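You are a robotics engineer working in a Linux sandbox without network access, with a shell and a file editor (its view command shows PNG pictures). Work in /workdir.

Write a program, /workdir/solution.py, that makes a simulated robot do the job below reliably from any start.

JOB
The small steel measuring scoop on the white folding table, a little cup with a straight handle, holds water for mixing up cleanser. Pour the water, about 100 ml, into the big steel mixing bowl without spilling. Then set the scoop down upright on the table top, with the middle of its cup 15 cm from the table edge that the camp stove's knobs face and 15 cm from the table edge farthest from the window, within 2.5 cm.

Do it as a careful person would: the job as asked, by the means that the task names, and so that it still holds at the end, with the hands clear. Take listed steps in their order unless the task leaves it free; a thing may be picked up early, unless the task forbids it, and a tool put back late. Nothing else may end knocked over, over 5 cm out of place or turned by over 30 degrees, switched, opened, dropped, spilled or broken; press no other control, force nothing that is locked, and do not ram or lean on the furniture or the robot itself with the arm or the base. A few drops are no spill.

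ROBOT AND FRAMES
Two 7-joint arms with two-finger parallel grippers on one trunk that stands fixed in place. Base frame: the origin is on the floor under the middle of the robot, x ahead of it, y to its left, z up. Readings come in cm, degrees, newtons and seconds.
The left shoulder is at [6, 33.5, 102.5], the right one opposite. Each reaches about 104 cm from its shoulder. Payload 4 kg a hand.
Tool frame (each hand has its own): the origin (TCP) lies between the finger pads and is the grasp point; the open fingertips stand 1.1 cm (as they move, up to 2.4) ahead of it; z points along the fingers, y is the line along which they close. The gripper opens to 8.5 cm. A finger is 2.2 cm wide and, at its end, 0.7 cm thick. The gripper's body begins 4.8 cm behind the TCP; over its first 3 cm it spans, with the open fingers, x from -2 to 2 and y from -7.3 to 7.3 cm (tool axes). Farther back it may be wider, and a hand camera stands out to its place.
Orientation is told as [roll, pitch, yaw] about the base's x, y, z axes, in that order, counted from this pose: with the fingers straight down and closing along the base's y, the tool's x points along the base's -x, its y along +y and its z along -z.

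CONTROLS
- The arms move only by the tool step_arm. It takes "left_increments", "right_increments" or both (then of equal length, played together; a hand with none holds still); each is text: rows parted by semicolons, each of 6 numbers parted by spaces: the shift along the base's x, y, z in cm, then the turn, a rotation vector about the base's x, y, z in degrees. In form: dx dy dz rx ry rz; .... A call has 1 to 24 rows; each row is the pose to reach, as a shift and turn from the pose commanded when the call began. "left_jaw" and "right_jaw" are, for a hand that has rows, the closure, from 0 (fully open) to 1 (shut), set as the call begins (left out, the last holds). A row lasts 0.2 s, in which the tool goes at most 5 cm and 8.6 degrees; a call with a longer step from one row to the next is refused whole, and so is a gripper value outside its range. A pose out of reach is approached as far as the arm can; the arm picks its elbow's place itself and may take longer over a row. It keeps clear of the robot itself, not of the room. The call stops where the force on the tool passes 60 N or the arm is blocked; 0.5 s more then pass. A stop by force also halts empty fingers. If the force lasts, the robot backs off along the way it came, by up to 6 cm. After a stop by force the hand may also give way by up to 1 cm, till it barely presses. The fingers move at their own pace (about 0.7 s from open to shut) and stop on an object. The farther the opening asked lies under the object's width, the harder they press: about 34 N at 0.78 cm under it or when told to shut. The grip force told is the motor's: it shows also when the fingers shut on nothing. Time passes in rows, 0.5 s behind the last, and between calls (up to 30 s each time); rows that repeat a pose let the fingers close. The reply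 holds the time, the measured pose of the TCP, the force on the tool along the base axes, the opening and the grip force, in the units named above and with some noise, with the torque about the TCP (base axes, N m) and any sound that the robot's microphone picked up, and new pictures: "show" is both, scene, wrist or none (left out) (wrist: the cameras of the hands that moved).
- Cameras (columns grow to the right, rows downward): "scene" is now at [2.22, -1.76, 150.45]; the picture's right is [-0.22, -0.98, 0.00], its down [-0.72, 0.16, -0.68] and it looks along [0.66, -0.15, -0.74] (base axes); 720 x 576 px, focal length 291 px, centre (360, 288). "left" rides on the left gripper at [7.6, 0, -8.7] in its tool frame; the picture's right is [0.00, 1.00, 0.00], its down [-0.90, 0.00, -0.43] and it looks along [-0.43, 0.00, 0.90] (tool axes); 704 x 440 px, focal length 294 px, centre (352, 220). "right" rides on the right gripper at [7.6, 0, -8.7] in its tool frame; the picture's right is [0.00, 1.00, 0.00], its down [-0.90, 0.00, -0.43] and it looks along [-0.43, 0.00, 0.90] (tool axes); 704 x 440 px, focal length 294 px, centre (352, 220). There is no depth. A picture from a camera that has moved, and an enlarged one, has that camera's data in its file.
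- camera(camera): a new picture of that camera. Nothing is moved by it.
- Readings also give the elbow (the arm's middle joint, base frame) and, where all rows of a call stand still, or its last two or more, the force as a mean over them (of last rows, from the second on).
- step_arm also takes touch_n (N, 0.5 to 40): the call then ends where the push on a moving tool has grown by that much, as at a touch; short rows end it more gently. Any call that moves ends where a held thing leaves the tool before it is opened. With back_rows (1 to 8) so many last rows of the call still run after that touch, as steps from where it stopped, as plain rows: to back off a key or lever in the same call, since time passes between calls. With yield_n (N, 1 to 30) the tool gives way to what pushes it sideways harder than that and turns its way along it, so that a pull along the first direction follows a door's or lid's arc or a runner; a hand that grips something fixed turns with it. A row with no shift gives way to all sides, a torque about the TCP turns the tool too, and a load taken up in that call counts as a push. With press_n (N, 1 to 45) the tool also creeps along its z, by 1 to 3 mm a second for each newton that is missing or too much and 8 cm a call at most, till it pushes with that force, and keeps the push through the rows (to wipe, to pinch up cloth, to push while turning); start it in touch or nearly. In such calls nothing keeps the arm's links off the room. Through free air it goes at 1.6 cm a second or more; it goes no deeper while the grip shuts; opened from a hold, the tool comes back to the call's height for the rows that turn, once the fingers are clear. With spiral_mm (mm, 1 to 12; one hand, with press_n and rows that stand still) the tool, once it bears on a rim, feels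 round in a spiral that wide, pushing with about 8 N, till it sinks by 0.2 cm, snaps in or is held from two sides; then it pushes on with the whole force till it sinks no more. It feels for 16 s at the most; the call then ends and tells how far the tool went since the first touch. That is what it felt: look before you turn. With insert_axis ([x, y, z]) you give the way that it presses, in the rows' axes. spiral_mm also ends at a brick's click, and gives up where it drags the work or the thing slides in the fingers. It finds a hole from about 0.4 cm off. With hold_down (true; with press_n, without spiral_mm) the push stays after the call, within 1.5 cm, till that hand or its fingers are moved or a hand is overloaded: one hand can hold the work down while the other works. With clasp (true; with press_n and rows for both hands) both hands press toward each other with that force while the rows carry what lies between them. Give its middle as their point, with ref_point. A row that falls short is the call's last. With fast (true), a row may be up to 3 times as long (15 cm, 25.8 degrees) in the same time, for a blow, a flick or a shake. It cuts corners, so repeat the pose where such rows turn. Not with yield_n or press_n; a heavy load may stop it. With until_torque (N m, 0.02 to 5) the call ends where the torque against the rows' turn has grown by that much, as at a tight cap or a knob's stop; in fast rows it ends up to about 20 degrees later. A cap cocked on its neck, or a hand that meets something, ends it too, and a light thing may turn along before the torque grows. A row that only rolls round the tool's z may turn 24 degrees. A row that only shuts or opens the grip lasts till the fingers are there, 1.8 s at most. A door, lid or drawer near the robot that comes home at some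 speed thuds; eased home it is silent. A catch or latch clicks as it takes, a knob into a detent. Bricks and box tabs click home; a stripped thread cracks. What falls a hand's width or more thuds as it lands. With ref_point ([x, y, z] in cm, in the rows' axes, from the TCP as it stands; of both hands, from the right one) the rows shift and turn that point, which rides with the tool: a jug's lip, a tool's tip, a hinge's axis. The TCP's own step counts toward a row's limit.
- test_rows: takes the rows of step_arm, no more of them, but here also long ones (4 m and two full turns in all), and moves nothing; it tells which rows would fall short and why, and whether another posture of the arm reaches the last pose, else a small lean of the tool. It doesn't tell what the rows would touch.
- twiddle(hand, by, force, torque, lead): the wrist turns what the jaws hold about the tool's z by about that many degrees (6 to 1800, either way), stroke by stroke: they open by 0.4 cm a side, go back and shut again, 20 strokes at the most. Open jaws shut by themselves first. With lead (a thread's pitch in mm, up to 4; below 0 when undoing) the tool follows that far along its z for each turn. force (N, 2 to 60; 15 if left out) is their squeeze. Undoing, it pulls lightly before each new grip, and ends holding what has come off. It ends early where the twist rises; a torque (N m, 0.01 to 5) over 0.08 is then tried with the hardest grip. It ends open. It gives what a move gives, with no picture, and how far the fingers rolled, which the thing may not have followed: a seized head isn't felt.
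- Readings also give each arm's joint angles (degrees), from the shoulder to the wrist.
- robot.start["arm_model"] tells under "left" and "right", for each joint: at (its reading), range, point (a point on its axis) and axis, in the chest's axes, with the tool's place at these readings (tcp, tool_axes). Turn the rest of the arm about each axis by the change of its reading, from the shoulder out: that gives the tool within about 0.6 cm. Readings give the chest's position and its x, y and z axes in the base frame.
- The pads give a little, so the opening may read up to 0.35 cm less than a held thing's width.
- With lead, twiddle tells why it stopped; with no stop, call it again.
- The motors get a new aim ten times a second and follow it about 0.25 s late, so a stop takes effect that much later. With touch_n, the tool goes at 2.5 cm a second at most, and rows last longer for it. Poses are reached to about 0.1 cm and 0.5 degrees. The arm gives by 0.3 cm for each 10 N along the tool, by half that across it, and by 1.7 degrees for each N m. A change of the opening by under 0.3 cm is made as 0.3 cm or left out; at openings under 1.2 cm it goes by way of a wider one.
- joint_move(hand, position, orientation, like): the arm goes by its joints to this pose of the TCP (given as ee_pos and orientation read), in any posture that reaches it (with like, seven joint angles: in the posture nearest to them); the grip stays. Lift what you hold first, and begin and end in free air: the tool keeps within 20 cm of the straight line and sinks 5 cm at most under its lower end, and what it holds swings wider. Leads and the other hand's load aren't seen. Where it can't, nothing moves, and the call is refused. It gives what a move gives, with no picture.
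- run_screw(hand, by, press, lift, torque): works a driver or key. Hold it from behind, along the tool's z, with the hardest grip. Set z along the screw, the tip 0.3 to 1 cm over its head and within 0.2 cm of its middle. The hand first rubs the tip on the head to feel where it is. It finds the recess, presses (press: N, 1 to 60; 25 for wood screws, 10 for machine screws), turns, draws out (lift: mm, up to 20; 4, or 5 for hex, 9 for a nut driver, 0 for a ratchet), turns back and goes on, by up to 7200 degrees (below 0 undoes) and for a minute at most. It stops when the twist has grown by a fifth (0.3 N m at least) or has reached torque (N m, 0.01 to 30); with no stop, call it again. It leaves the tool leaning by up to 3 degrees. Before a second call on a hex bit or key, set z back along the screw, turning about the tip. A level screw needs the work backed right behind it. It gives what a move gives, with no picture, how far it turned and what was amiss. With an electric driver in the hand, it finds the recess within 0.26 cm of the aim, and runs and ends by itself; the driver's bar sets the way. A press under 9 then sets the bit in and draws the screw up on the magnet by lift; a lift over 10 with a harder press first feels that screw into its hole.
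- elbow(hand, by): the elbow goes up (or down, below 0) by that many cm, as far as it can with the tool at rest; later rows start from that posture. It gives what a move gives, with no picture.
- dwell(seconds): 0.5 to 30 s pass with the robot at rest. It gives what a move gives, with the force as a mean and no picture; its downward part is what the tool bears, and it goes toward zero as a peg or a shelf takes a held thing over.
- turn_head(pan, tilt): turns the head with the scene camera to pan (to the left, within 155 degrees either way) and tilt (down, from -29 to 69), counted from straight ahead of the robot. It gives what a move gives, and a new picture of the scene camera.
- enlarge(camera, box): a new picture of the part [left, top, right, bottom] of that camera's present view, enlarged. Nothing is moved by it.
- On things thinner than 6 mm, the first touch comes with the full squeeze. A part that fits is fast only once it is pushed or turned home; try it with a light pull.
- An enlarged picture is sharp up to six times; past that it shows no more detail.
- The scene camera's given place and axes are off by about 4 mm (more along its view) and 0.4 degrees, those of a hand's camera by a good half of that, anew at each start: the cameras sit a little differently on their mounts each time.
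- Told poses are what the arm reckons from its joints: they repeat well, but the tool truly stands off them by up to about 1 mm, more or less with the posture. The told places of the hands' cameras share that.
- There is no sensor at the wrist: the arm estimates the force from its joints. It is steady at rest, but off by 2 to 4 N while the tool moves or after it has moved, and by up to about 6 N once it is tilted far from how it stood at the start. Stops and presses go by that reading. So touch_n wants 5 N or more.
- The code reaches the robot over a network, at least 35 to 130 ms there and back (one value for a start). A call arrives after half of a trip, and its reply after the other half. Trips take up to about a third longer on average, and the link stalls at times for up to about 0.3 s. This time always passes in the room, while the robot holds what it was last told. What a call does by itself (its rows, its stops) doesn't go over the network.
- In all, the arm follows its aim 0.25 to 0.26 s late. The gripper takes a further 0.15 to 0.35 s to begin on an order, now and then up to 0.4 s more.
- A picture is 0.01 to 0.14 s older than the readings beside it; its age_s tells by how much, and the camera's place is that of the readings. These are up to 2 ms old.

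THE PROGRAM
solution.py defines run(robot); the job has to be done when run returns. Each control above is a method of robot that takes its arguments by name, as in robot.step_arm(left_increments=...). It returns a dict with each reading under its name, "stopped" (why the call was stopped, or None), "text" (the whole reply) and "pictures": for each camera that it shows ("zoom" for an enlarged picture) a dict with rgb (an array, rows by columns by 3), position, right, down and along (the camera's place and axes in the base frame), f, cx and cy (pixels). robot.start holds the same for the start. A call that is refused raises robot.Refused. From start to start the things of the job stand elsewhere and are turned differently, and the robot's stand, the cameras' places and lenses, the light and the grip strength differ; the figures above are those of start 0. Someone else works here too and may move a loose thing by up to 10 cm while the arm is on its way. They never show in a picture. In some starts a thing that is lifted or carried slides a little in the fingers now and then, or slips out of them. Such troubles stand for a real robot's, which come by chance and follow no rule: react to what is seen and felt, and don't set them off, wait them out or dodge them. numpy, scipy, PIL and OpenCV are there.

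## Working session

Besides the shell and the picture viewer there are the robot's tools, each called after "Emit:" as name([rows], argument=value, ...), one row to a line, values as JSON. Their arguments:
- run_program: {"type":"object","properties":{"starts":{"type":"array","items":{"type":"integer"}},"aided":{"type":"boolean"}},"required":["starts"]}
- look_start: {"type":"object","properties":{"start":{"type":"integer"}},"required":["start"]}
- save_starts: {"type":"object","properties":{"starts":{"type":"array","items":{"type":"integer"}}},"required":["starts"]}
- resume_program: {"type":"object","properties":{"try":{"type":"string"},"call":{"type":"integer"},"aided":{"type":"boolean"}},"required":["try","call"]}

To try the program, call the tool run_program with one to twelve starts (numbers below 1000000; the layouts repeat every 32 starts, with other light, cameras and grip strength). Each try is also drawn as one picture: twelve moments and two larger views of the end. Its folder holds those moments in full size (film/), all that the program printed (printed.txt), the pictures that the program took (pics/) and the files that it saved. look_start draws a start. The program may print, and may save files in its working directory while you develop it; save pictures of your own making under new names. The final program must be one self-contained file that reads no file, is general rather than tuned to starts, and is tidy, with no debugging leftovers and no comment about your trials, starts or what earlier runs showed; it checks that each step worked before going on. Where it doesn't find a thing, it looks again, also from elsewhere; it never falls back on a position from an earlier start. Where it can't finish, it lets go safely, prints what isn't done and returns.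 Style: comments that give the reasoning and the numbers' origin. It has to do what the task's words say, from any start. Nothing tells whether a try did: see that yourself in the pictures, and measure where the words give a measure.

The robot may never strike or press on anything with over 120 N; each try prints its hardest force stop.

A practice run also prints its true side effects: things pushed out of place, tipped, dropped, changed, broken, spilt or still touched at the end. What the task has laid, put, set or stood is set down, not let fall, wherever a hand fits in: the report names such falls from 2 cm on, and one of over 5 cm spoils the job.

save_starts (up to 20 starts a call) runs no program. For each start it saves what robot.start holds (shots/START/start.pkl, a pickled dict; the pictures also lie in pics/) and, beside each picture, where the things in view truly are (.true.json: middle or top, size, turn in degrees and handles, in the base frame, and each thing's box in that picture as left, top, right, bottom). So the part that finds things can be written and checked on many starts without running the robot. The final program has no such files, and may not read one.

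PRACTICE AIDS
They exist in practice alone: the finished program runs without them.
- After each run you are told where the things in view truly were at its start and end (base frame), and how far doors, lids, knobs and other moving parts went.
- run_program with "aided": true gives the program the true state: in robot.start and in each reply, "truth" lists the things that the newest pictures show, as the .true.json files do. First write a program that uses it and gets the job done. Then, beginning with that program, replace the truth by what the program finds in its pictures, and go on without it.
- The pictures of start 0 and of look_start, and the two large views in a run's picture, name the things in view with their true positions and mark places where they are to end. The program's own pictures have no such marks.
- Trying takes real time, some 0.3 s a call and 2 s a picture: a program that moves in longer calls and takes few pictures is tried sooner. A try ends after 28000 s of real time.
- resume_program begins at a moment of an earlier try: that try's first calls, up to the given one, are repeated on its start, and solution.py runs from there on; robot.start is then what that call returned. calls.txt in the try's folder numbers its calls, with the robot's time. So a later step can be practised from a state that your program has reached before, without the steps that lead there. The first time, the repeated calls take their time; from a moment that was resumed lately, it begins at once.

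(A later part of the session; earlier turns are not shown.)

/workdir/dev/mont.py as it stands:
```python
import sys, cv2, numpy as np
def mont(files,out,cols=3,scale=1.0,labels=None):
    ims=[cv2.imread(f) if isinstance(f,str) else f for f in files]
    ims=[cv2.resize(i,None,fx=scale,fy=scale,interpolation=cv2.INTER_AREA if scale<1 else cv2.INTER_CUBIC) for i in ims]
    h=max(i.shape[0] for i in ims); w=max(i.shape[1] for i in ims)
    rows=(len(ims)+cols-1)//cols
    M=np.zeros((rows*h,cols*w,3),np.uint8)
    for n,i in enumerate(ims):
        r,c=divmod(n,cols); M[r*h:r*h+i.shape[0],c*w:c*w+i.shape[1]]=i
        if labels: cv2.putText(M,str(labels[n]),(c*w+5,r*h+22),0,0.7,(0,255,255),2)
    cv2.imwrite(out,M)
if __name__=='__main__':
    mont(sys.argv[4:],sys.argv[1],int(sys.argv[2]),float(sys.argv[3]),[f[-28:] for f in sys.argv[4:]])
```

View /workdir/dev/m2.png

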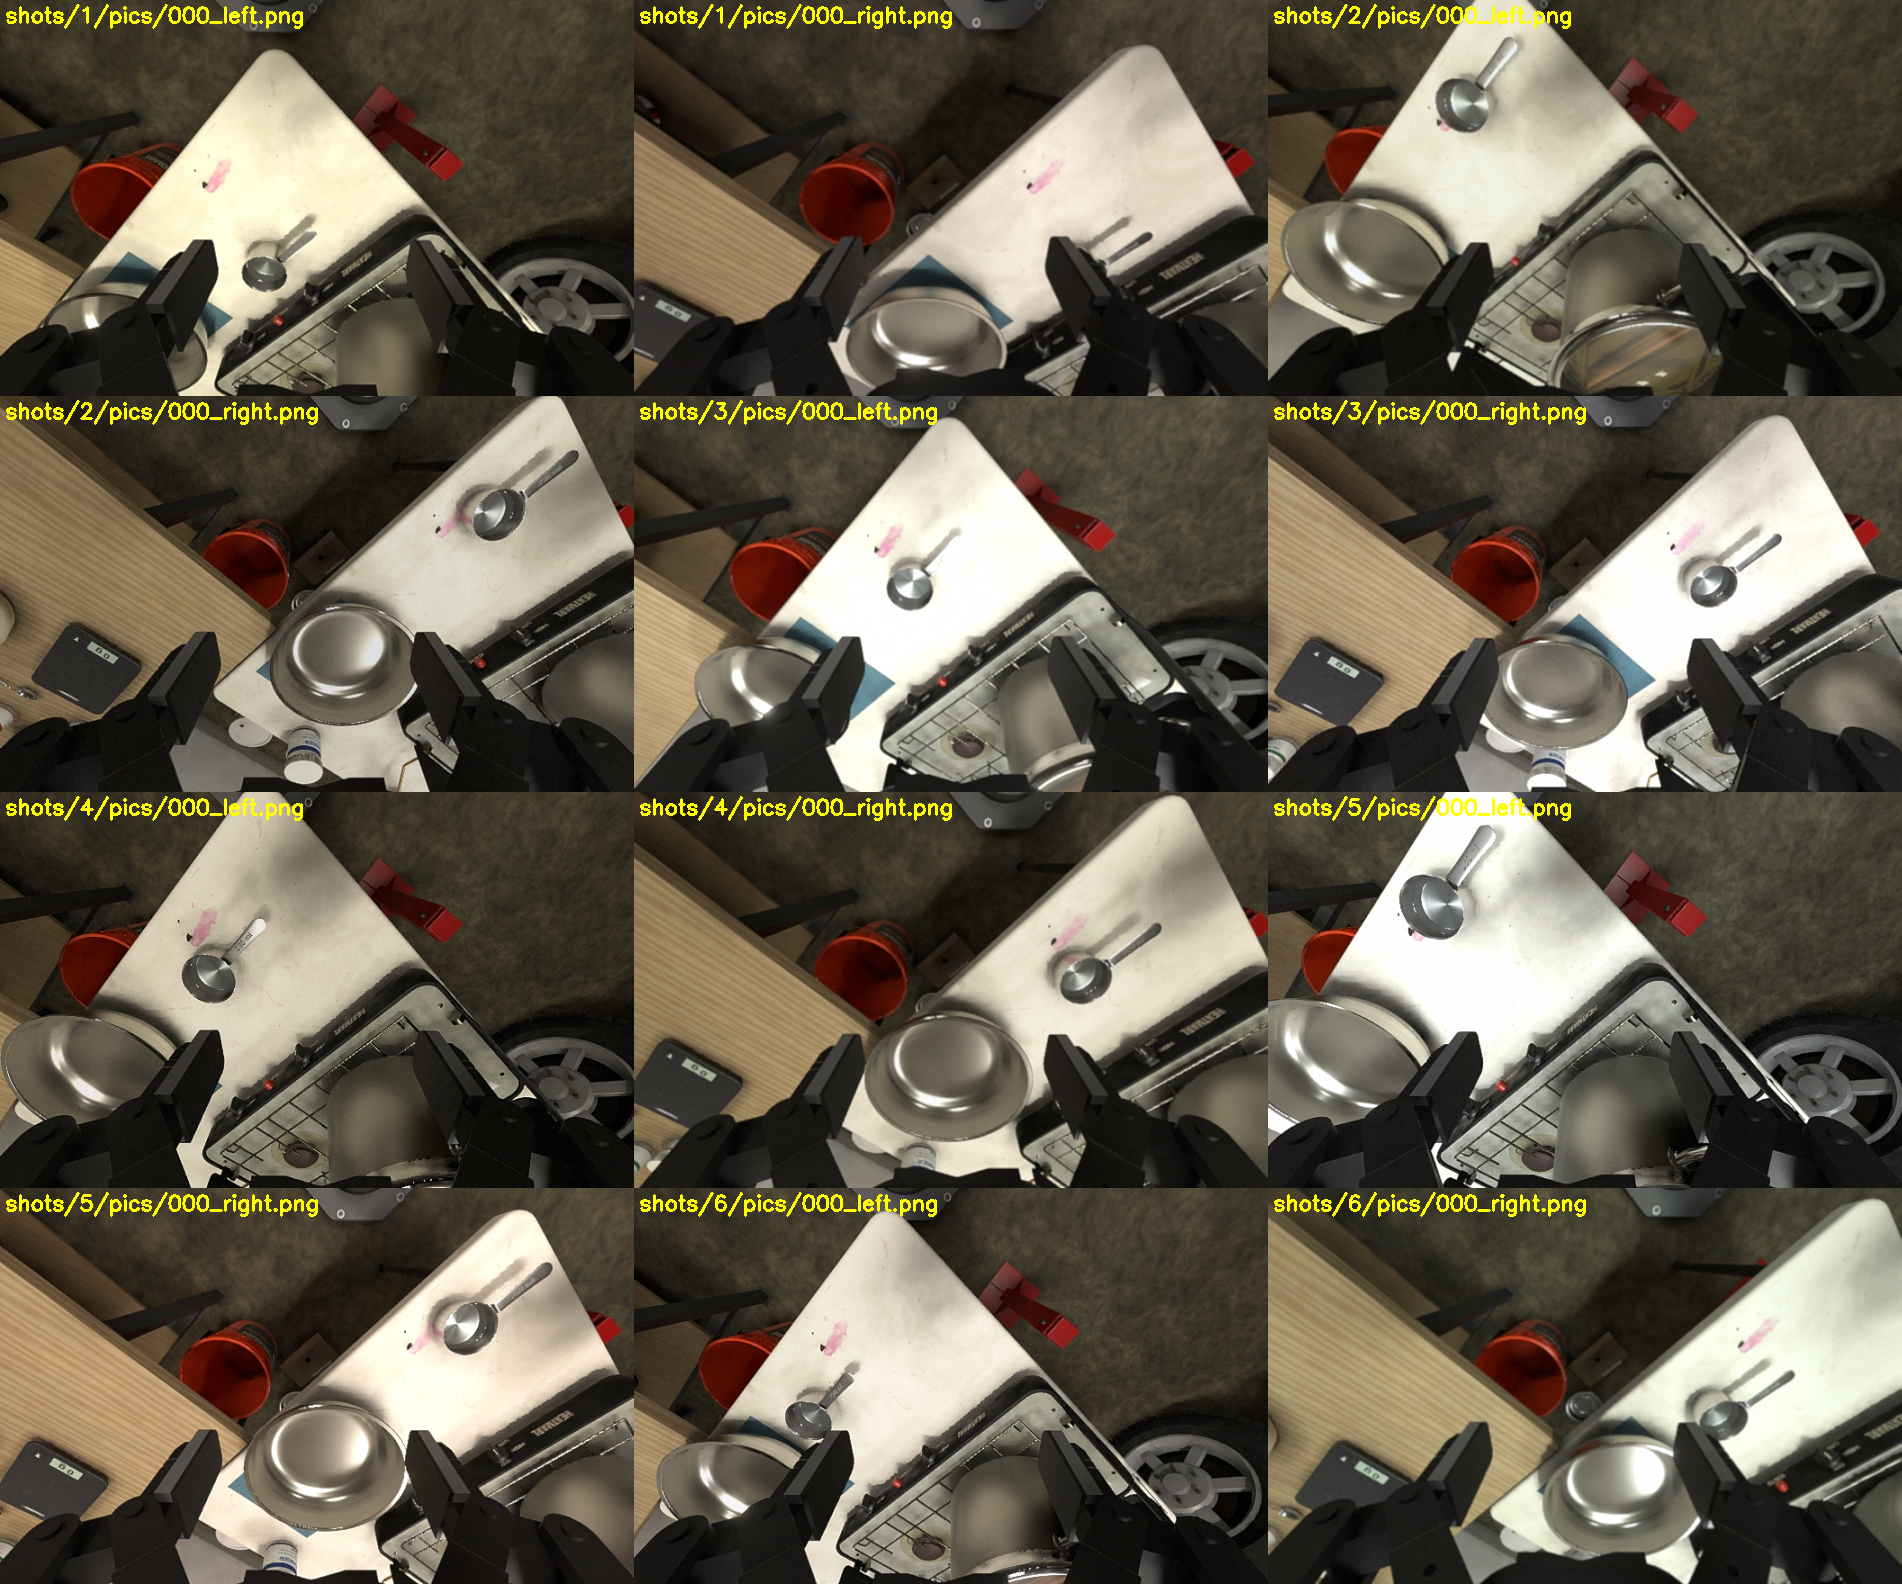

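Emit:
look_start(start=8)

```text
t: 0.0
left_ee_pos: [43.38, 15.22, 107.2]
left_orientation: [-0.1, -0.1, 0.0]
left_force: [0.0, 0.0, 0.0]
left_wrist_torque: [0.0, 0.0, 0.0]
left_gripper_width: 8.51
left_grasp_force: 0.0
left_joint angles: [3.8, 16.6, -29.1, 84.3, 8.1, 81.1, 146.8]
left_elbow: [17.7, 32.83, 142.89]
right_ee_pos: [42.51, -17.65, 110.95]
right_orientation: [0.0, -0.2, 0.1]
right_force: [0.0, 0.0, 0.0]
right_wrist_torque: [0.0, 0.0, 0.0]
right_gripper_width: 8.51
right_grasp_force: 0.1
right_joint angles: [-2.0, 13.6, -32.4, 81.4, 7.3, 86.9, 150.1]
right_elbow: [15.61, -34.0, 143.5]
chest position: [0.01, 0.0, 102.49]
chest axes: [[1.0, 0.0, 0.0], [0.0, 1.0, 0.0], [0.0, 0.0, 1.0]]
head pan, tilt: [-17.7, 47.8]
pictures: runs/002_start8/pics/000_scene.png, runs/002_start8/pics/000_right.png, runs/002_start8/pics/000_left.png
```

```bash
cd /workdir; python3 - <<'E'
import json,glob
T={}
for s in (5,8):
  for f in glob.glob(f'shots/{s}/pics/*.true.json'):
    for t in json.load(open(f))['things']: t.pop('box',0); T[s,t['name']]=t
for k,v in T.items(): print(k,v)
E
python3 dev/mont.py dev/m2.png 2 1.4 shots/8/pics/000_{left,right,scene}.png
```

```text
(5, 'measuring cup') {'name': 'measuring cup', 'centre': [42.0, 11.0, 76.6], 'size': [16.5, 7.8, 5.2], 'yaw': 135.0, 'tilt': 0, 'foot_top_z': [74.0, 79.2], 'handles': [[38.6, 14.4, 79.0]]}
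(5, 'steel mixing bowl') {'name': 'steel mixing bowl', 'centre': [71.5, -12.9, 77.9], 'size': [28.6, 28.6, 7.6], 'yaw': -42.0, 'tilt': 0, 'foot_top_z': [74.0, 81.7]}
(5, 'glass pot lid') {'name': 'glass pot lid', 'centre': [75.9, 34.5, 103.9], 'size': [23.0, 23.0, 6.5], 'yaw': -97.0, 'tilt': 0, 'foot_top_z': [100.6, 107.2], 'handles': [[75.9, 34.5, 106.5]]}
(5, 'stock pot') {'name': 'stock pot', 'centre': [75.9, 34.3, 92.0], 'size': [33.0, 22.5, 18.2], 'yaw': -45.0, 'tilt': 0, 'foot_top_z': [82.9, 101.1], 'handles': [[61.7, 41.8, 100.4], [89.6, 26.1, 100.4]]}
(5, 'left wind shield') {'name': 'left wind shield', 'centre': [66.0, 50.9, 90.1], 'handles': [[56.0, 40.8, 90.0]], 'moves': 'turns', 'axis': [0.0, 0.0, 1.0], 'pivot': [75.0, 59.9, 90.0], 'now': 0.0, 'shut_open': [90.0, 0.0]}
(5, 'left burner knob') {'name': 'left burner knob', 'centre': [68.3, 19.0, 78.8], 'handles': [[67.8, 18.5, 78.8]], 'moves': 'turns', 'axis': [-0.71, -0.71, 0.0], 'pivot': [68.9, 19.6, 78.8], 'now': 0.0, 'shut_open': [0.0, 160.0]}
(5, 'berry skin') {'name': 'berry skin', 'centre': [49.1, 1.3, 74.2], 'size': [1.6, 1.0, 0.4], 'yaw': -5.0, 'tilt': 4, 'foot_top_z': [73.9, 74.5]}
(5, 'igniter button') {'name': 'igniter button', 'centre': [74.9, 12.7, 79.2], 'moves': 'slides', 'axis': [0.71, 0.71, 0.0], 'now': -0.0, 'shut_open': [0.0, 0.6]}
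(5, 'stove grate') {'name': 'stove grate', 'centre': [82.9, 27.4, 81.4], 'size': [44.6, 26.0, 3.0], 'yaw': -45.0, 'tilt': 0, 'foot_top_z': [79.9, 82.9], 'handles': [[78.1, 28.0, 82.7]]}
(5, 'camp stove') {'name': 'camp stove', 'centre': [83.3, 26.8, 78.6], 'size': [59.4, 30.4, 9.2], 'yaw': -45.0, 'tilt': 0, 'foot_top_z': [74.0, 83.2]}
(8, 'measuring cup') {'name': 'measuring cup', 'centre': [71.4, 9.2, 76.6], 'size': [16.5, 7.8, 5.2], 'yaw': 135.0, 'tilt': 0, 'foot_top_z': [74.0, 79.2], 'handles': [[68.0, 12.7, 79.0]]}
(8, 'steel mixing bowl') {'name': 'steel mixing bowl', 'centre': [82.7, -24.4, 77.9], 'size': [28.6, 28.6, 7.6], 'yaw': -45.0, 'tilt': 0, 'foot_top_z': [74.0, 81.7]}
(8, 'berry skin') {'name': 'berry skin', 'centre': [52.7, -2.3, 74.2], 'size': [1.6, 1.0, 0.4], 'yaw': -5.0, 'tilt': 4, 'foot_top_z': [73.9, 74.5]}
(8, 'glass pot lid') {'name': 'glass pot lid', 'centre': [79.4, 30.9, 103.9], 'size': [23.0, 23.0, 6.5], 'yaw': -97.0, 'tilt': 0, 'foot_top_z': [100.6, 107.2], 'handles': [[79.4, 30.9, 106.5]]}
(8, 'left burner knob') {'name': 'left burner knob', 'centre': [71.8, 15.4, 78.8], 'handles': [[71.3, 14.9, 78.8]], 'moves': 'turns', 'axis': [-0.71, -0.71, 0.0], 'pivot': [72.5, 16.1, 78.8], 'now': 0.0, 'shut_open': [0.0, 160.0]}
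(8, 'stock pot') {'name': 'stock pot', 'centre': [79.5, 30.7, 92.0], 'size': [33.0, 22.5, 18.2], 'yaw': -45.0, 'tilt': 0, 'foot_top_z': [82.9, 101.1], 'handles': [[65.3, 38.3, 100.4], [93.1, 22.5, 100.4]]}
(8, 'left wind shield') {'name': 'left wind shield', 'centre': [69.6, 47.3, 90.1], 'handles': [[59.6, 37.3, 90.0]], 'moves': 'turns', 'axis': [0.0, 0.0, 1.0], 'pivot': [78.6, 56.3, 90.0], 'now': 0.0, 'shut_open': [90.0, 0.0]}
```

View /workdir/dev/m2.png

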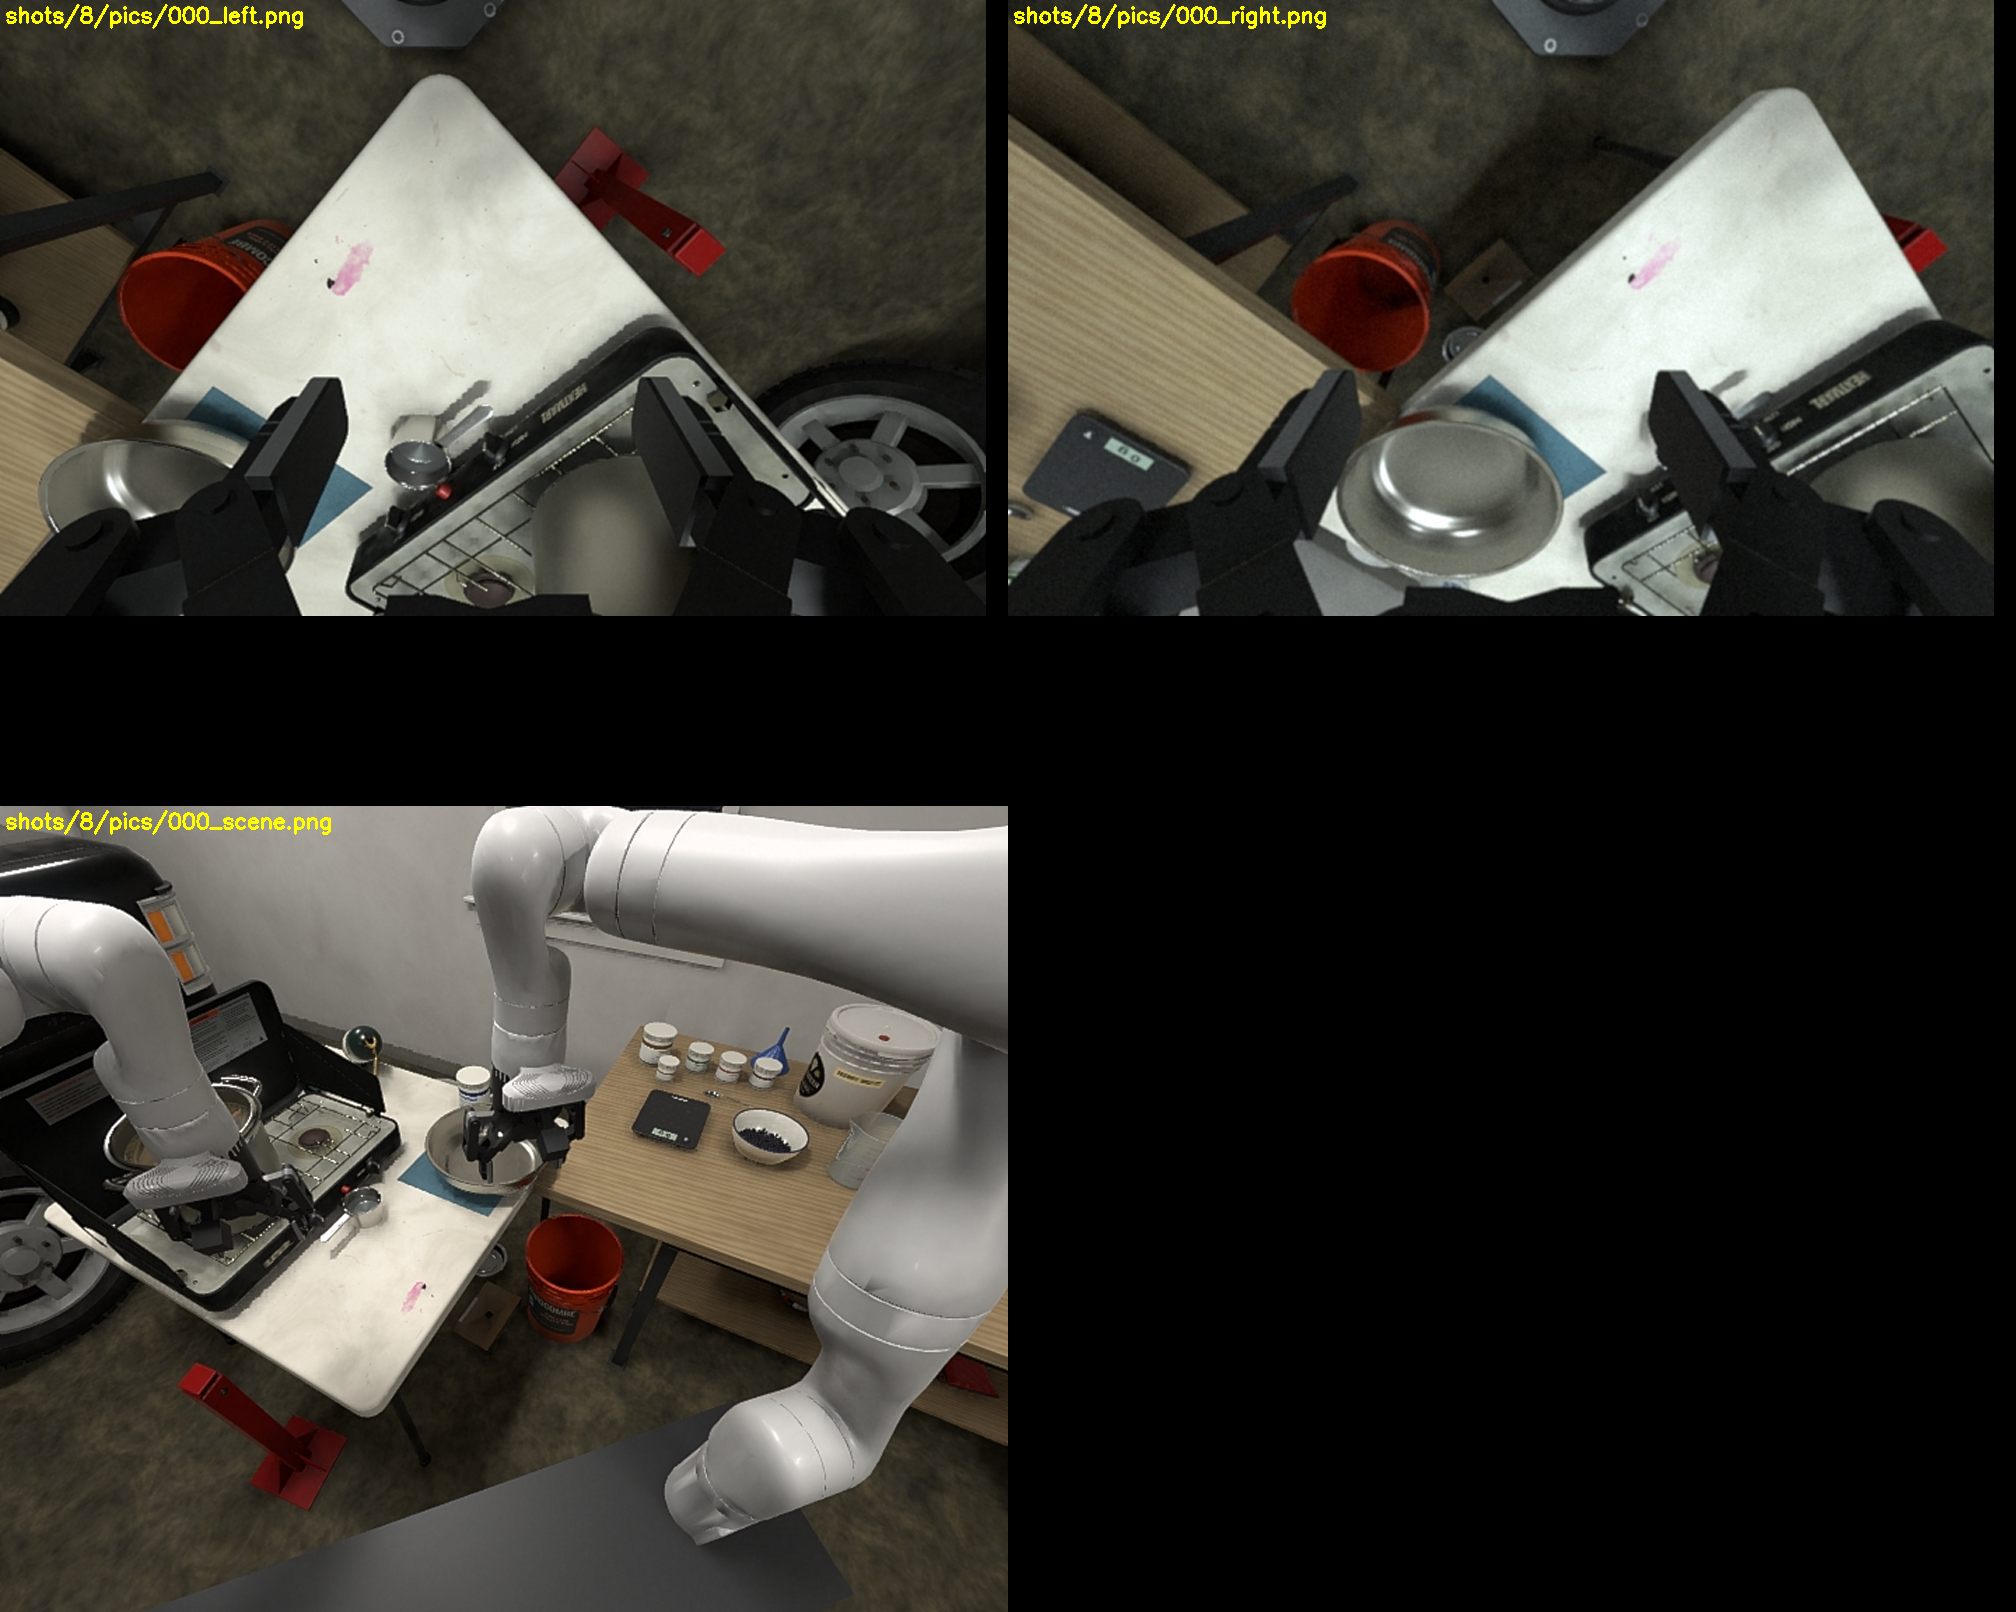

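```bash
cd /workdir; cat > dev/lib0.py <<'E'
import numpy as np, pickle, time
from scipy.spatial.transform import Rotation as Rot, Slerp
R0=np.diag([-1.,1,-1]); Z=np.array([0,0,1.])
def rot(axis,deg): 
    a=np.asarray(axis,float); return Rot.from_rotvec(a/np.linalg.norm(a)*np.radians(deg)).as_matrix()
def hdir(az): return np.array([np.cos(np.radians(az)),np.sin(np.radians(az)),0])
def toolR(az,alpha):
    h=hdir(az); a=np.radians(alpha)
    z=np.cos(a)*h-np.sin(a)*Z; x=np.sin(a)*h+np.cos(a)*Z
    return np.column_stack([x,np.cross(z,x),z])
class Arm:
    def __init__(s,robot,hand):
        s.r=robot; s.h=hand; s.last=robot.start; s.sync(robot.start)
    def meas(s,rep=None):
        rep=rep or s.last
        return np.array(rep[s.h+'_ee_pos']), Rot.from_euler('xyz',rep[s.h+'_orientation'],degrees=True).as_matrix()@R0
    def sync(s,rep): s.p,s.R=s.meas(rep)
    def text(s,poses):
        return '; '.join(' '.join('%.3f'%v for v in (*(p-s.p),*Rot.from_matrix(R@s.R.T).as_rotvec(degrees=True))) for p,R in poses)
    def play(s,poses,jaw=None,**kw):
        for i in range(0,len(poses),24):
            ch=poses[i:i+24]
            a={s.h+'_increments':s.text(ch)}
            if jaw is not None: a[s.h+'_jaw']=jaw
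            k=dict(kw)
            if i+24<len(poses): k.pop('show',None)
            s.last=rep=s.r.step_arm(**a,**k)
            s.p,s.R=ch[-1]
            p,R=s.meas()
            print('t',rep['t'],s.h,'err',np.round(p-s.p,2),np.round(Rot.from_matrix(R@s.R.T).as_rotvec(degrees=True),1),'w',rep[s.h+'_gripper_width'],'gf',rep[s.h+'_grasp_force'],'F',rep[s.h+'_force'],'T',rep[s.h+'_wrist_torque'],'q',rep[s.h+'_joint angles'],rep['stopped'])
            if rep['stopped']: s.sync(rep); break
        return rep
    def line(s,p,R=None,step=3.,turn=7.,n=None):
        R=s.R if R is None else R; p=np.asarray(p,float)
        w=Rot.from_matrix(R@s.R.T).as_rotvec()
        n=n or int(max(2,np.ceil(1.57*np.linalg.norm(p-s.p)/step),np.ceil(1.57*np.degrees(np.linalg.norm(w))/turn)))
        return [(s.p+(p-s.p)*f,Rot.from_rotvec(w*f).as_matrix()@s.R) for f in (1-np.cos(np.pi*np.arange(1,n+1)/n))/2]
    def go(s,p,R=None,step=3.,turn=7.,n=None,**kw): return s.play(s.line(p,R,step,turn,n),**kw)
def thing(rep,name):
    t=rep['truth']
    if isinstance(t,dict): t=t.get('things',t)
    return next((x for x in t if x['name']==name),None)
def proj(pic,P):
    d=np.asarray(P,float)-pic['position']; z=d@pic['along']
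    return np.stack([pic['cx']+pic['f']*(d@pic['right'])/z,pic['cy']+pic['f']*(d@pic['down'])/z],-1)
def zoom(robot,cam,pic,P,half):
    u,v=proj(pic,P); H,W=pic['rgb'].shape[:2]
    hv=half*H/W
    u=np.clip(u,half,W-half); v=np.clip(v,hv,H-hv)
    r=robot.enlarge(camera=cam,box=[int(u-half),int(v-hv),int(u+half),int(v+hv)])
    z=r['pictures']['zoom']; print('zoom',z['rgb'].shape,z['f'],z['cx'],z['cy'],z['along'],[int(u-half),int(v-hv),int(u+half),int(v+hv)])
    return r
E
cat dev/lib0.py > solution.py; cat >> solution.py <<'E'
def run(robot):
    st=robot.start
    print(st['truth'])
    L=Arm(robot,'left'); Rr=Arm(robot,'right')
    c=thing(st,'measuring cup'); b=thing(st,'steel mixing bowl')
    az=c['yaw']-180; h=hdir(az)
    cup=np.array(c['centre'])+4.35*h; cup[2]=79.2
    bowl=np.array(b['centre']); bowl[2]=81.7
    Rr.go([30,-55,112])
    al=55
    R=toolR(az,al); g=cup-7.5*h; g[2]=79.0
    L.go([42,17,112],toolR(az,90),jaw=0.5)
    rep=robot.camera(camera='scene'); sc=rep['pictures']['scene']
    print(rep['text'])
    zoom(robot,'scene',sc,cup,60)
    zoom(robot,'scene',sc,bowl,80)
    t=robot.test_rows(left_increments=L.text([(g+10*Z,R),(g,R),(g+np.array([60,0,0]),R)]))
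    print(t)
    rep=L.go(g+12*Z,R,show='wrist')
    print(rep['text'])
    zoom(robot,'left',rep['pictures']['left'],cup-4*h,150)
    rep=L.go(g+4*Z,R,show='both')
    rep=L.go(g,R,step=1,show='both',touch_n=8)
    print(thing(rep,'measuring cup'))
    rep=L.play([(L.p,L.R)]*2,jaw=1.0,show='both')
    print(rep['text'])
    print(thing(rep,'measuring cup'))
    zoom(robot,'scene',rep['pictures']['scene'],g,60)
    rep=L.go(g+1.5*Z,R,step=0.5,show='both')
    print(thing(rep,'measuring cup'))
    rep=L.go(g+10*Z,R,step=1,show='both')
    print(thing(rep,'measuring cup'))
    zoom(robot,'scene',rep['pictures']['scene'],g+10*Z,60)
E
```

```text
(no output)
```

Emit:
run_program(starts=[0], aided=true)

```text
start 0: the program ran to its end; ended at 27 s after 16 calls; force stops 0; side effects: measuring cup is still touched; picture: runs/003_start0/film.png
truly, at the start (base frame, cm): measuring cup middle [63.3, 1.6, 76.6], turned 135.0 degrees; steel mixing bowl middle [79.1, -20.8, 77.9], turned -45.0 degrees; glass pot lid middle [75.9, 34.5, 103.9], turned -97.0 degrees; berry skin middle [49.1, 1.3, 74.2], turned -5.0 degrees; left burner knob middle [68.3, 19.0, 78.8], turned to 0.0 degrees (shut 0.0, open 160.0)
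truly, at the end (base frame, cm): measuring cup middle [62.6, 2.4, 85.3], turned 135.0 degrees; steel mixing bowl middle [79.1, -20.8, 77.9], turned -45.0 degrees; igniter button middle [74.9, 12.7, 79.2], slid to -0.0 (shut 0.0, open 0.6); left burner knob middle [68.3, 19.0, 78.8], turned to 0.0 degrees (shut 0.0, open 160.0); right burner knob middle [81.1, 6.2, 78.8], turned to 0.0 degrees (shut 0.0, open 160.0); shop towel middle [81.2, -16.4, 74.0], its own corners [[62.8, -15.7, 74.1], [81.9, -34.7, 74.2], [99.6, -17.1, 74.1], [80.5, 2.0, 74.1]], 100% lying open; stove grate middle [82.9, 27.4, 81.4], turned -45.0 degrees; stock pot middle [75.9, 34.3, 92.0], turned -45.0 degrees; camp stove middle [83.3, 26.8, 78.6], turned -45.0 degrees; glass pot lid middle [75.9, 34.5, 103.9], turned -97.0 degrees; right wind shield middle [104.7, 11.4, 90.5], turned to 0.0 degrees (shut 90.0, open 0.0)
truly, parts that move: left burner knob turns from 0 (shut) to 160 (open) degrees: 0 at the start, 0 to 0 on the way, 0 at the end; igniter button slides from 0 (shut) to 6 (open) mm: -0 at the start, -0 to -0 on the way, -0 at the end; right burner knob turns from 0 (shut) to 160 (open) degrees: 0 at the start, 0 to 0 on the way, 0 at the end; right wind shield turns from 90 (shut) to 0 (open) degrees: 0 at the start, 0 to 0 on the way, 0 at the end
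4, 502, 332]
t 17.7 left err [-0.   -0.04 -0.05] [0.  0.1 0.2] w 4.29 gf 0.0 F [-0.4, -4.0, -0.8] T [0.36, -0.2, 0.33] q [7.5, 43.6, -21.0, 103.4, -4.7, 3.0, 30.5] None
t 20.2 left err [-0.01 -0.08 -0.06] [0.  0.1 0.2] w 4.29 gf 0.2 F [-0.9, -3.4, 0.0] T [0.28, -0.12, 0.48] q [7.7, 48.5, -20.8, 104.0, -3.7, -2.3, 31.1] None
{'name': 'measuring cup', 'centre': [63.3, 1.6, 76.6], 'size': [16.5, 7.8, 5.2], 'yaw': 135.0, 'tilt': 0, 'foot_top_z': [74.0, 79.2], 'handles': [[59.9, 5.0, 79.0]]}
t 21.8 left err [-0.01 -0.08 -0.02] [0.  0.1 0.2] w 1.81 gf 34.2 F [-0.6, -3.3, 0.0] T [0.28, -0.09, 0.47] q [7.7, 48.4, -20.8, 104.0, -3.7, -2.3, 31.1] None
t: 21.8
left_ee_pos: [61.06, 3.75, 78.98]
left_orientation: [0.1, 34.9, 135.3]
left_force: [-0.6, -3.3, 0.0]
left_mean force: [-0.9, -3.25, 0.18]
left_wrist_torque: [0.28, -0.09, 0.47]
left_gripper_width: 1.81
left_grasp_force: 34.2
left_joint angles: [7.7, 48.4, -20.8, 104.0, -3.7, -2.3, 31.1]
left_elbow: [37.11, 29.4, 130.61]
right_ee_pos: [30.0, -55.03, 111.95]
right_orientation: [0.0, 0.0, 0.0]
right_force: [-1.5, -0.2, -1.4]
right_mean force: [-1.5, -0.18, -1.58]
right_wrist_torque: [0.03, -0.17, 0.16]
right_gripper_width: 8.53
right_grasp_force: 0.1
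right_joint angles: [-99.4, 41.6, -113.0, 90.0, 39.2, 105.1, 171.8]
right_elbow: [0.1, -59.9, 134.31]
left joints allow a turn about the tool's z of: [240.0, -300.0]
chest position: [0.01, -0.0, 102.48]
chest axes: [[1.0, 0.0, 0.0], [0.0, 1.0, 0.0], [0.0, 0.0, 1.0]]
head pan, tilt: [-12.7, 47.4]
{'name': 'measuring cup', 'centre': [63.3, 1.6, 76.6], 'size': [16.5, 7.8, 5.2], 'yaw': 135.0, 'tilt': 0, 'foot_top_z': [74.0, 79.2], 'handles': [[59.8, 5.0, 79.0]]}
zoom (576, 720, 3) 1746.3 720.0 156.0 [ 0.6598 -0.1485 -0.7366] [240, 262, 360, 358]
t 23.5 left err [ 0.01 -0.06  0.03] [0.1 0.2 0.2] w 1.81 gf 34.0 F [-0.5, -2.0, -1.8] T [0.27, -0.11, -0.03] q [7.8, 46.5, -20.7, 103.7, -4.0, -0.1, 30.6] None
{'name': 'measuring cup', 'centre': [63.1, 1.8, 77.6], 'size': [16.5, 7.8, 5.2], 'yaw': 135.0, 'tilt': 8, 'foot_top_z': [73.9, 81.3], 'handles': [[59.9, 5.0, 80.6]]}
t 26.9 left err [ 0.05  0.06 -0.02] [ 0.1 -0.1 -0.2] w 1.81 gf 33.3 F [-1.1, -3.3, -3.4] T [0.37, -0.23, 0.07] q [6.9, 36.9, -21.5, 101.1, -4.7, 11.5, 29.0] None
{'name': 'measuring cup', 'centre': [62.6, 2.4, 85.3], 'size': [16.5, 7.8, 5.2], 'yaw': 135.0, 'tilt': 19, 'foot_top_z': [80.1, 90.5], 'handles': [[59.9, 5.1, 89.2]]}
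zoom (576, 720, 3) 1746.3 750.0 288.0 [ 0.6598 -0.1485 -0.7366] [235, 240, 355, 336]
```

```bash
cd /workdir; cat runs/003_start0/printed.txt | cut -c1-900 | head -90; cat runs/003_start0/calls.txt | cut -c1-200; ls runs/003_start0/pics runs/003_start0/
```

```text
[{'name': 'measuring cup', 'centre': [63.3, 1.6, 76.6], 'size': [16.5, 7.8, 5.2], 'yaw': 135.0, 'tilt': 0, 'foot_top_z': [74.0, 79.2], 'handles': [[59.9, 5.0, 79.0]]}, {'name': 'steel mixing bowl', 'centre': [79.1, -20.8, 77.9], 'size': [28.6, 28.6, 7.6], 'yaw': -45.0, 'tilt': 0, 'foot_top_z': [74.0, 81.7]}, {'name': 'glass pot lid', 'centre': [75.9, 34.5, 103.9], 'size': [23.0, 23.0, 6.5], 'yaw': -97.0, 'tilt': 0, 'foot_top_z': [100.6, 107.2], 'handles': [[75.9, 34.5, 106.5]]}, {'name': 'berry skin', 'centre': [49.1, 1.3, 74.2], 'size': [1.6, 1.0, 0.4], 'yaw': -5.0, 'tilt': 4, 'foot_top_z': [73.9, 74.5]}, {'name': 'left burner knob', 'centre': [68.3, 19.0, 78.8], 'handles': [[67.8, 18.5, 78.8]], 'moves': 'turns', 'axis': [-0.71, -0.71, 0.0], 'pivot': [68.9, 19.6, 78.8], 'now': 0.0, 'shut_open': [0.0, 160.0]}]
t 4.2 right err [-0.03 -0.05 -0.04] [ 0.  -0.1  0. ] w 8.53 gf 0.1 F [-0.5, 1.3, -1.8] T [-0.19, -0.06, 0.09] q [-99.5, 41.6, -113.1, 90.0, 39.2, 105.1, 171.8] None
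t 9.6 left err [ 0.02 -0.05  0.03] [-0.2  0.1  0.1] w 4.29 gf 0.0 F [-0.6, -0.2, -0.4] T [0.09, -0.12, 0.15] q [11.1, 11.8, -16.0, 79.3, 3.0, 89.3, 34.3] None
t 11.6 left err [ 0.   -0.01 -0.02] [-0.2  0.1 -0.2] w 4.29 gf 0.1 F [-1.7, -1.8, -0.9] T [0.26, -0.23, 0.08] q [12.7, 11.6, -14.0, 80.2, 2.5, 88.5, 18.7] None
taken
zoom (576, 720, 3) 1746.3 630.0 252.0 [ 0.6598 -0.1485 -0.7366] [255, 246, 375, 342]
zoom (576, 720, 3) 1309.8 342.0 441.0 [ 0.6598 -0.1485 -0.7366] [284, 190, 444, 318]
{'stopped': None, 'text': 'left hand would fall short: row 3 (row 3: joint 4 at its end (1 is at the shoulder); short by 30.9 cm and 0.0 degrees; no clear posture reaches the last pose from here)', 'left hand would fall short': 'row 3 (row 3: joint 4 at its end (1 is at the shoulder); short by 30.9 cm and 0.0 degrees; no clear posture reaches the last pose from here)', 'truth': [{'name': 'measuring cup', 'centre': [63.3, 1.6, 76.6], 'size': [16.5, 7.8, 5.2], 'yaw': 135.0, 'tilt': 0, 'foot_top_z': [74.0, 79.2], 'handles': [[59.9, 5.0, 79.0]]}, {'name': 'steel mixing bowl', 'centre': [79.1, -20.8, 77.9], 'size': [28.6, 28.6, 7.6], 'yaw': -45.0, 'tilt': 0, 'foot_top_z': [74.0, 81.7]}, {'name': 'glass pot lid', 'centre': [75.9, 34.5, 103.9], 'size': [23.0, 23.0, 6.5], 'yaw': -97.0, 'tilt': 0, 'foot_top_z': [100.6, 107.2], 'handles': [[75.9, 34.5, 106.5]]}, {'name': 'berry skin', 'centre': [4
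t 16.0 left err [-0.01 -0.03  0.  ] [0.  0.1 0.2] w 4.29 gf 0.1 F [-1.7, -2.2, -0.7] T [0.15, -0.35, 0.3] q [7.5, 34.8, -20.7, 99.9, -6.2, 14.7, 28.9] None
t: 16.0
left_ee_pos: [61.06, 3.8, 91.0]
left_orientation: [0.1, 34.9, 135.3]
left_force: [-1.7, -2.2, -0.7]
left_wrist_torque: [0.15, -0.35, 0.3]
left_gripper_width: 4.29
left_grasp_force: 0.1
left_joint angles: [7.5, 34.8, -20.7, 99.9, -6.2, 14.7, 28.9]
left_elbow: [29.7, 30.5, 137.19]
right_ee_pos: [30.0, -55.03, 111.95]
right_orientation: [0.0, 0.0, 0.0]
right_force: [-1.5, 0.3, -1.6]
right_wrist_torque: [-0.03, -0.17, 0.14]
right_gripper_width: 8.53
right_grasp_force: 0.0
right_joint angles: [-99.4, 41.6, -113.0, 90.0, 39.2, 105.1, 171.8]
right_elbow: [0.1, -59.9, 134.31]
left joints allow a turn about the tool's z of: [210.0, -260.0]
chest position: [0.01, -0.0, 102.48]
chest axes: [[1.0, 0.0, 0.0], [0.0, 1.0, 0.0], [0.0, 0.0, 1.0]]
head pan, tilt: [-12.7, 47.4]
zoom (440, 704, 3) 687.5 352.0 177.9 [ 0.1136 -0.1159 -0.9868] [202, 144, 502, 332]
t 17.7 left err [-0.   -0.04 -0.05] [0.  0.1 0.2] w 4.29 gf 0.0 F [-0.4, -4.0, -0.8] T [0.36, -0.2, 0.33] q [7.5, 43.6, -21.0, 103.4, -4.7, 3.0, 30.5] None
t 20.2 left err [-0.01 -0.08 -0.06] [0.  0.1 0.2] w 4.29 gf 0.2 F [-0.9, -3.4, 0.0] T [0.28, -0.12, 0.48] q [7.7, 48.5, -20.8, 104.0, -3.7, -2.3, 31.1] None
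{'name': 'measuring cup', 'centre': [63.3, 1.6, 76.6], 'size': [16.5, 7.8, 5.2], 'yaw': 135.0, 'tilt': 0, 'foot_top_z': [74.0, 79.2], 'handles': [[59.9, 5.0, 79.0]]}
t 21.8 left err [-0.01 -0.08 -0.02] [0.  0.1 0.2] w 1.81 gf 34.2 F [-0.6, -3.3, 0.0] T [0.28, -0.09, 0.47] q [7.7, 48.4, -20.8, 104.0, -3.7, -2.3, 31.1] None
t: 21.8
left_ee_pos: [61.06, 3.75, 78.98]
left_orientation: [0.1, 34.9, 135.3]
left_force: [-0.6, -3.3, 0.0]
left_mean force: [-0.9, -3.25, 0.18]
left_wrist_torque: [0.28, -0.09, 0.47]
left_gripper_width: 1.81
left_grasp_force: 34.2
left_joint angles: [7.7, 48.4, -20.8, 104.0, -3.7, -2.3, 31.1]
left_elbow: [37.11, 29.4, 130.61]
right_ee_pos: [30.0, -55.03, 111.95]
right_orientation: [0.0, 0.0, 0.0]
right_force: [-1.5, -0.2, -1.4]
right_mean force: [-1.5, -0.18, -1.58]
right_wrist_torque: [0.03, -0.17, 0.16]
right_gripper_width: 8.53
right_grasp_force: 0.1
right_joint angles: [-99.4, 41.6, -113.0, 90.0, 39.2, 105.1, 171.8]
right_elbow: [0.1, -59.9, 134.31]
left joints allow a turn about the tool's z of: [240.0, -300.0]
chest position: [0.01, -0.0, 102.48]
chest axes: [[1.0, 0.0, 0.0], [0.0, 1.0, 0.0], [0.0, 0.0, 1.0]]
head pan, tilt: [-12.7, 47.4]
{'name': 'measuring cup', 'centre': [63.3, 1.6, 76.6], 'size': [16.5, 7.8, 5.2], 'yaw': 135.0, 'tilt': 0, 'foot_top_z': [74.0, 79.2], 'handles': [[59.8, 5.0, 79.0]]}
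zoom (576, 720, 3) 1746.3 720.0 156.0 [ 0.6598 -0.1485 -0.7366] [240, 262, 360, 358]
t 23.5 left err [ 0.01 -0.06  0.03] [0.1 0.2 0.2] w 1.81 gf 34.0 F [-0.5, -2.0, -1.8] T [0.27, -0.11, -0.03] q [7.8, 46.5, -20.7, 103.7, -4.0, -0.1, 30.6] None
{'name': 'measuring cup', 'centre': [63.1, 1.8, 77.6], 'size': [16.5, 7.8, 5.2], 'yaw': 135.0, 'tilt': 8, 'foot_top_z': [73.9, 81.3], 'handles': [[59.9, 5.0, 80.6]]}
t 26.9 left err [ 0.05  0.06 -0.02] [ 0.1 -0.1 -0.2] w 1.81 gf 33.3 F [-1.1, -3.3, -3.4] T [0.37, -0.23, 0.07] q [6.9, 36.9, -21.5, 101.1, -4.7, 11.5, 29.0] None
{'name': 'measuring cup', 'centre': [62.6, 2.4, 85.3], 'size': [16.5, 7.8, 5.2], 'yaw': 135.0, 'tilt': 19, 'foot_top_z': [80.1, 90.5], 'handles': [[59.9, 5.1, 89.2]]}
zoom (576, 720, 3) 1746.3 750.0 288.0 [ 0.6598 -0.1485 -0.7366] [235, 240, 355, 336]
1 4.2 s step_arm
2 9.6 s step_arm
3 11.6 s step_arm
4 11.7 s camera
5 11.8 s enlarge
6 11.9 s enlarge
7 12.0 s test_rows
8 16.0 s step_arm
9 16.1 s enlarge
10 17.7 s step_arm
11 20.2 s step_arm
12 21.8 s step_arm
13 21.9 s enlarge
14 23.5 s step_arm
15 26.9 s step_arm
16 27.1 s enlarge
runs/003_start0/:
calls.txt
film
film.png
pics
printed.txt
solution.py

runs/003_start0/pics:
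000_left.json
000_left.png
000_right.json
000_right.png
000_scene.json
000_scene.png
005_scene.json
005_scene.png
006_zoom.json
006_zoom.png
007_zoom.json
007_zoom.png
009_left.json
009_left.png
010_zoom.json
010_zoom.png
011_left.json
011_left.png
011_scene.json
011_scene.png
012_left.json
012_left.png
012_scene.json
012_scene.png
013_left.json
013_left.png
013_scene.json
013_scene.png
014_zoom.json
014_zoom.png
015_left.json
015_left.png
015_scene.json
015_scene.png
016_left.json
016_left.png
016_scene.json
016_scene.png
017_zoom.json
017_zoom.png
```

View /workdir/runs/003_start0/film.png

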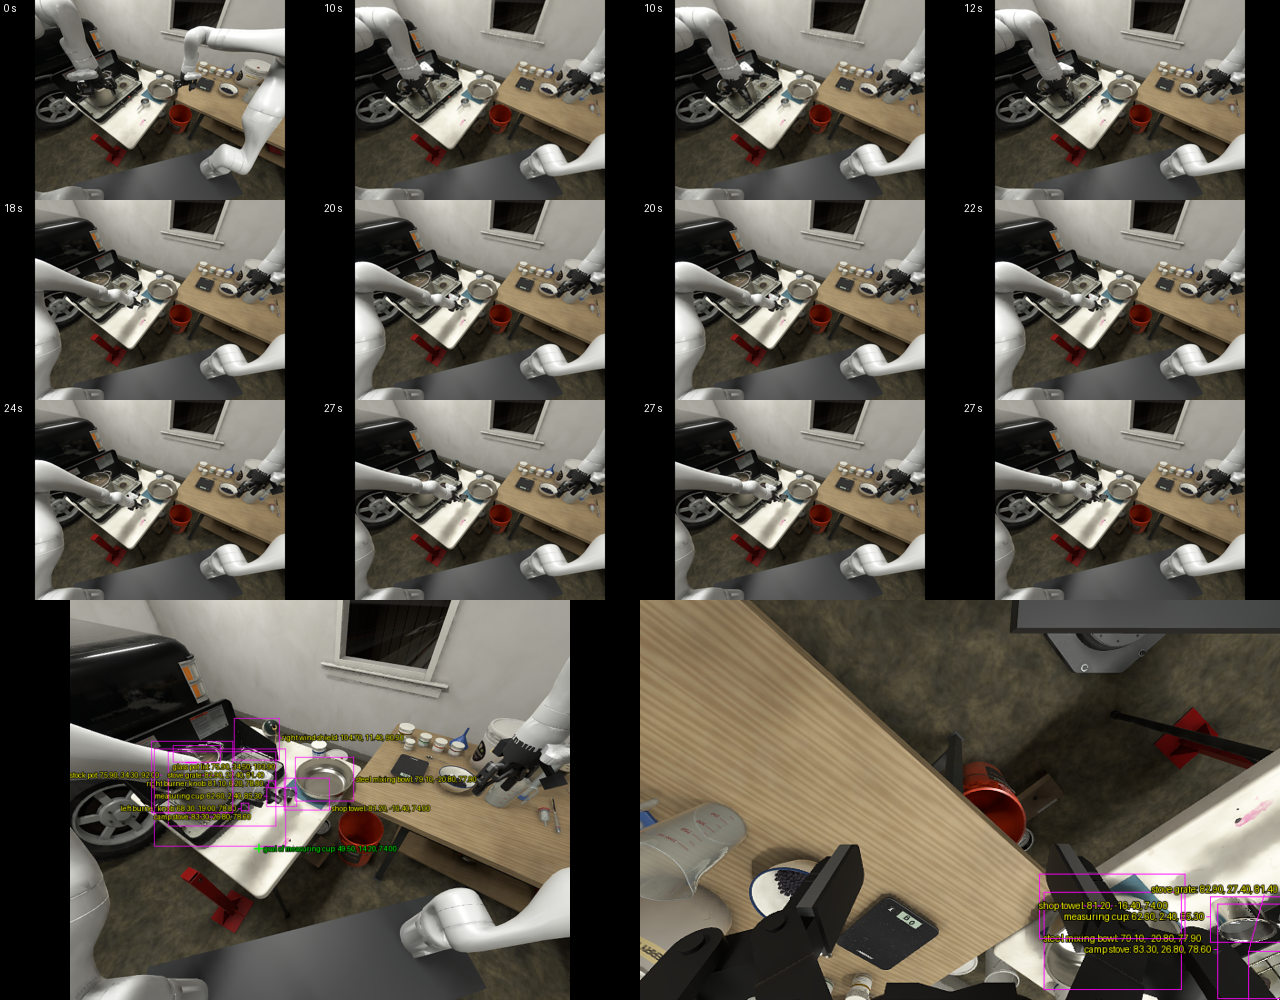

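```bash
cd /workdir/runs/003_start0/pics; python3 ../../../dev/mont.py ../../../dev/m1.png 3 0.9 006_zoom.png 007_zoom.png 014_zoom.png 017_zoom.png 009_left.png 010_zoom.png 011_left.png 012_left.png 013_left.png 015_left.png 016_left.png
```

```text
(no output)
```

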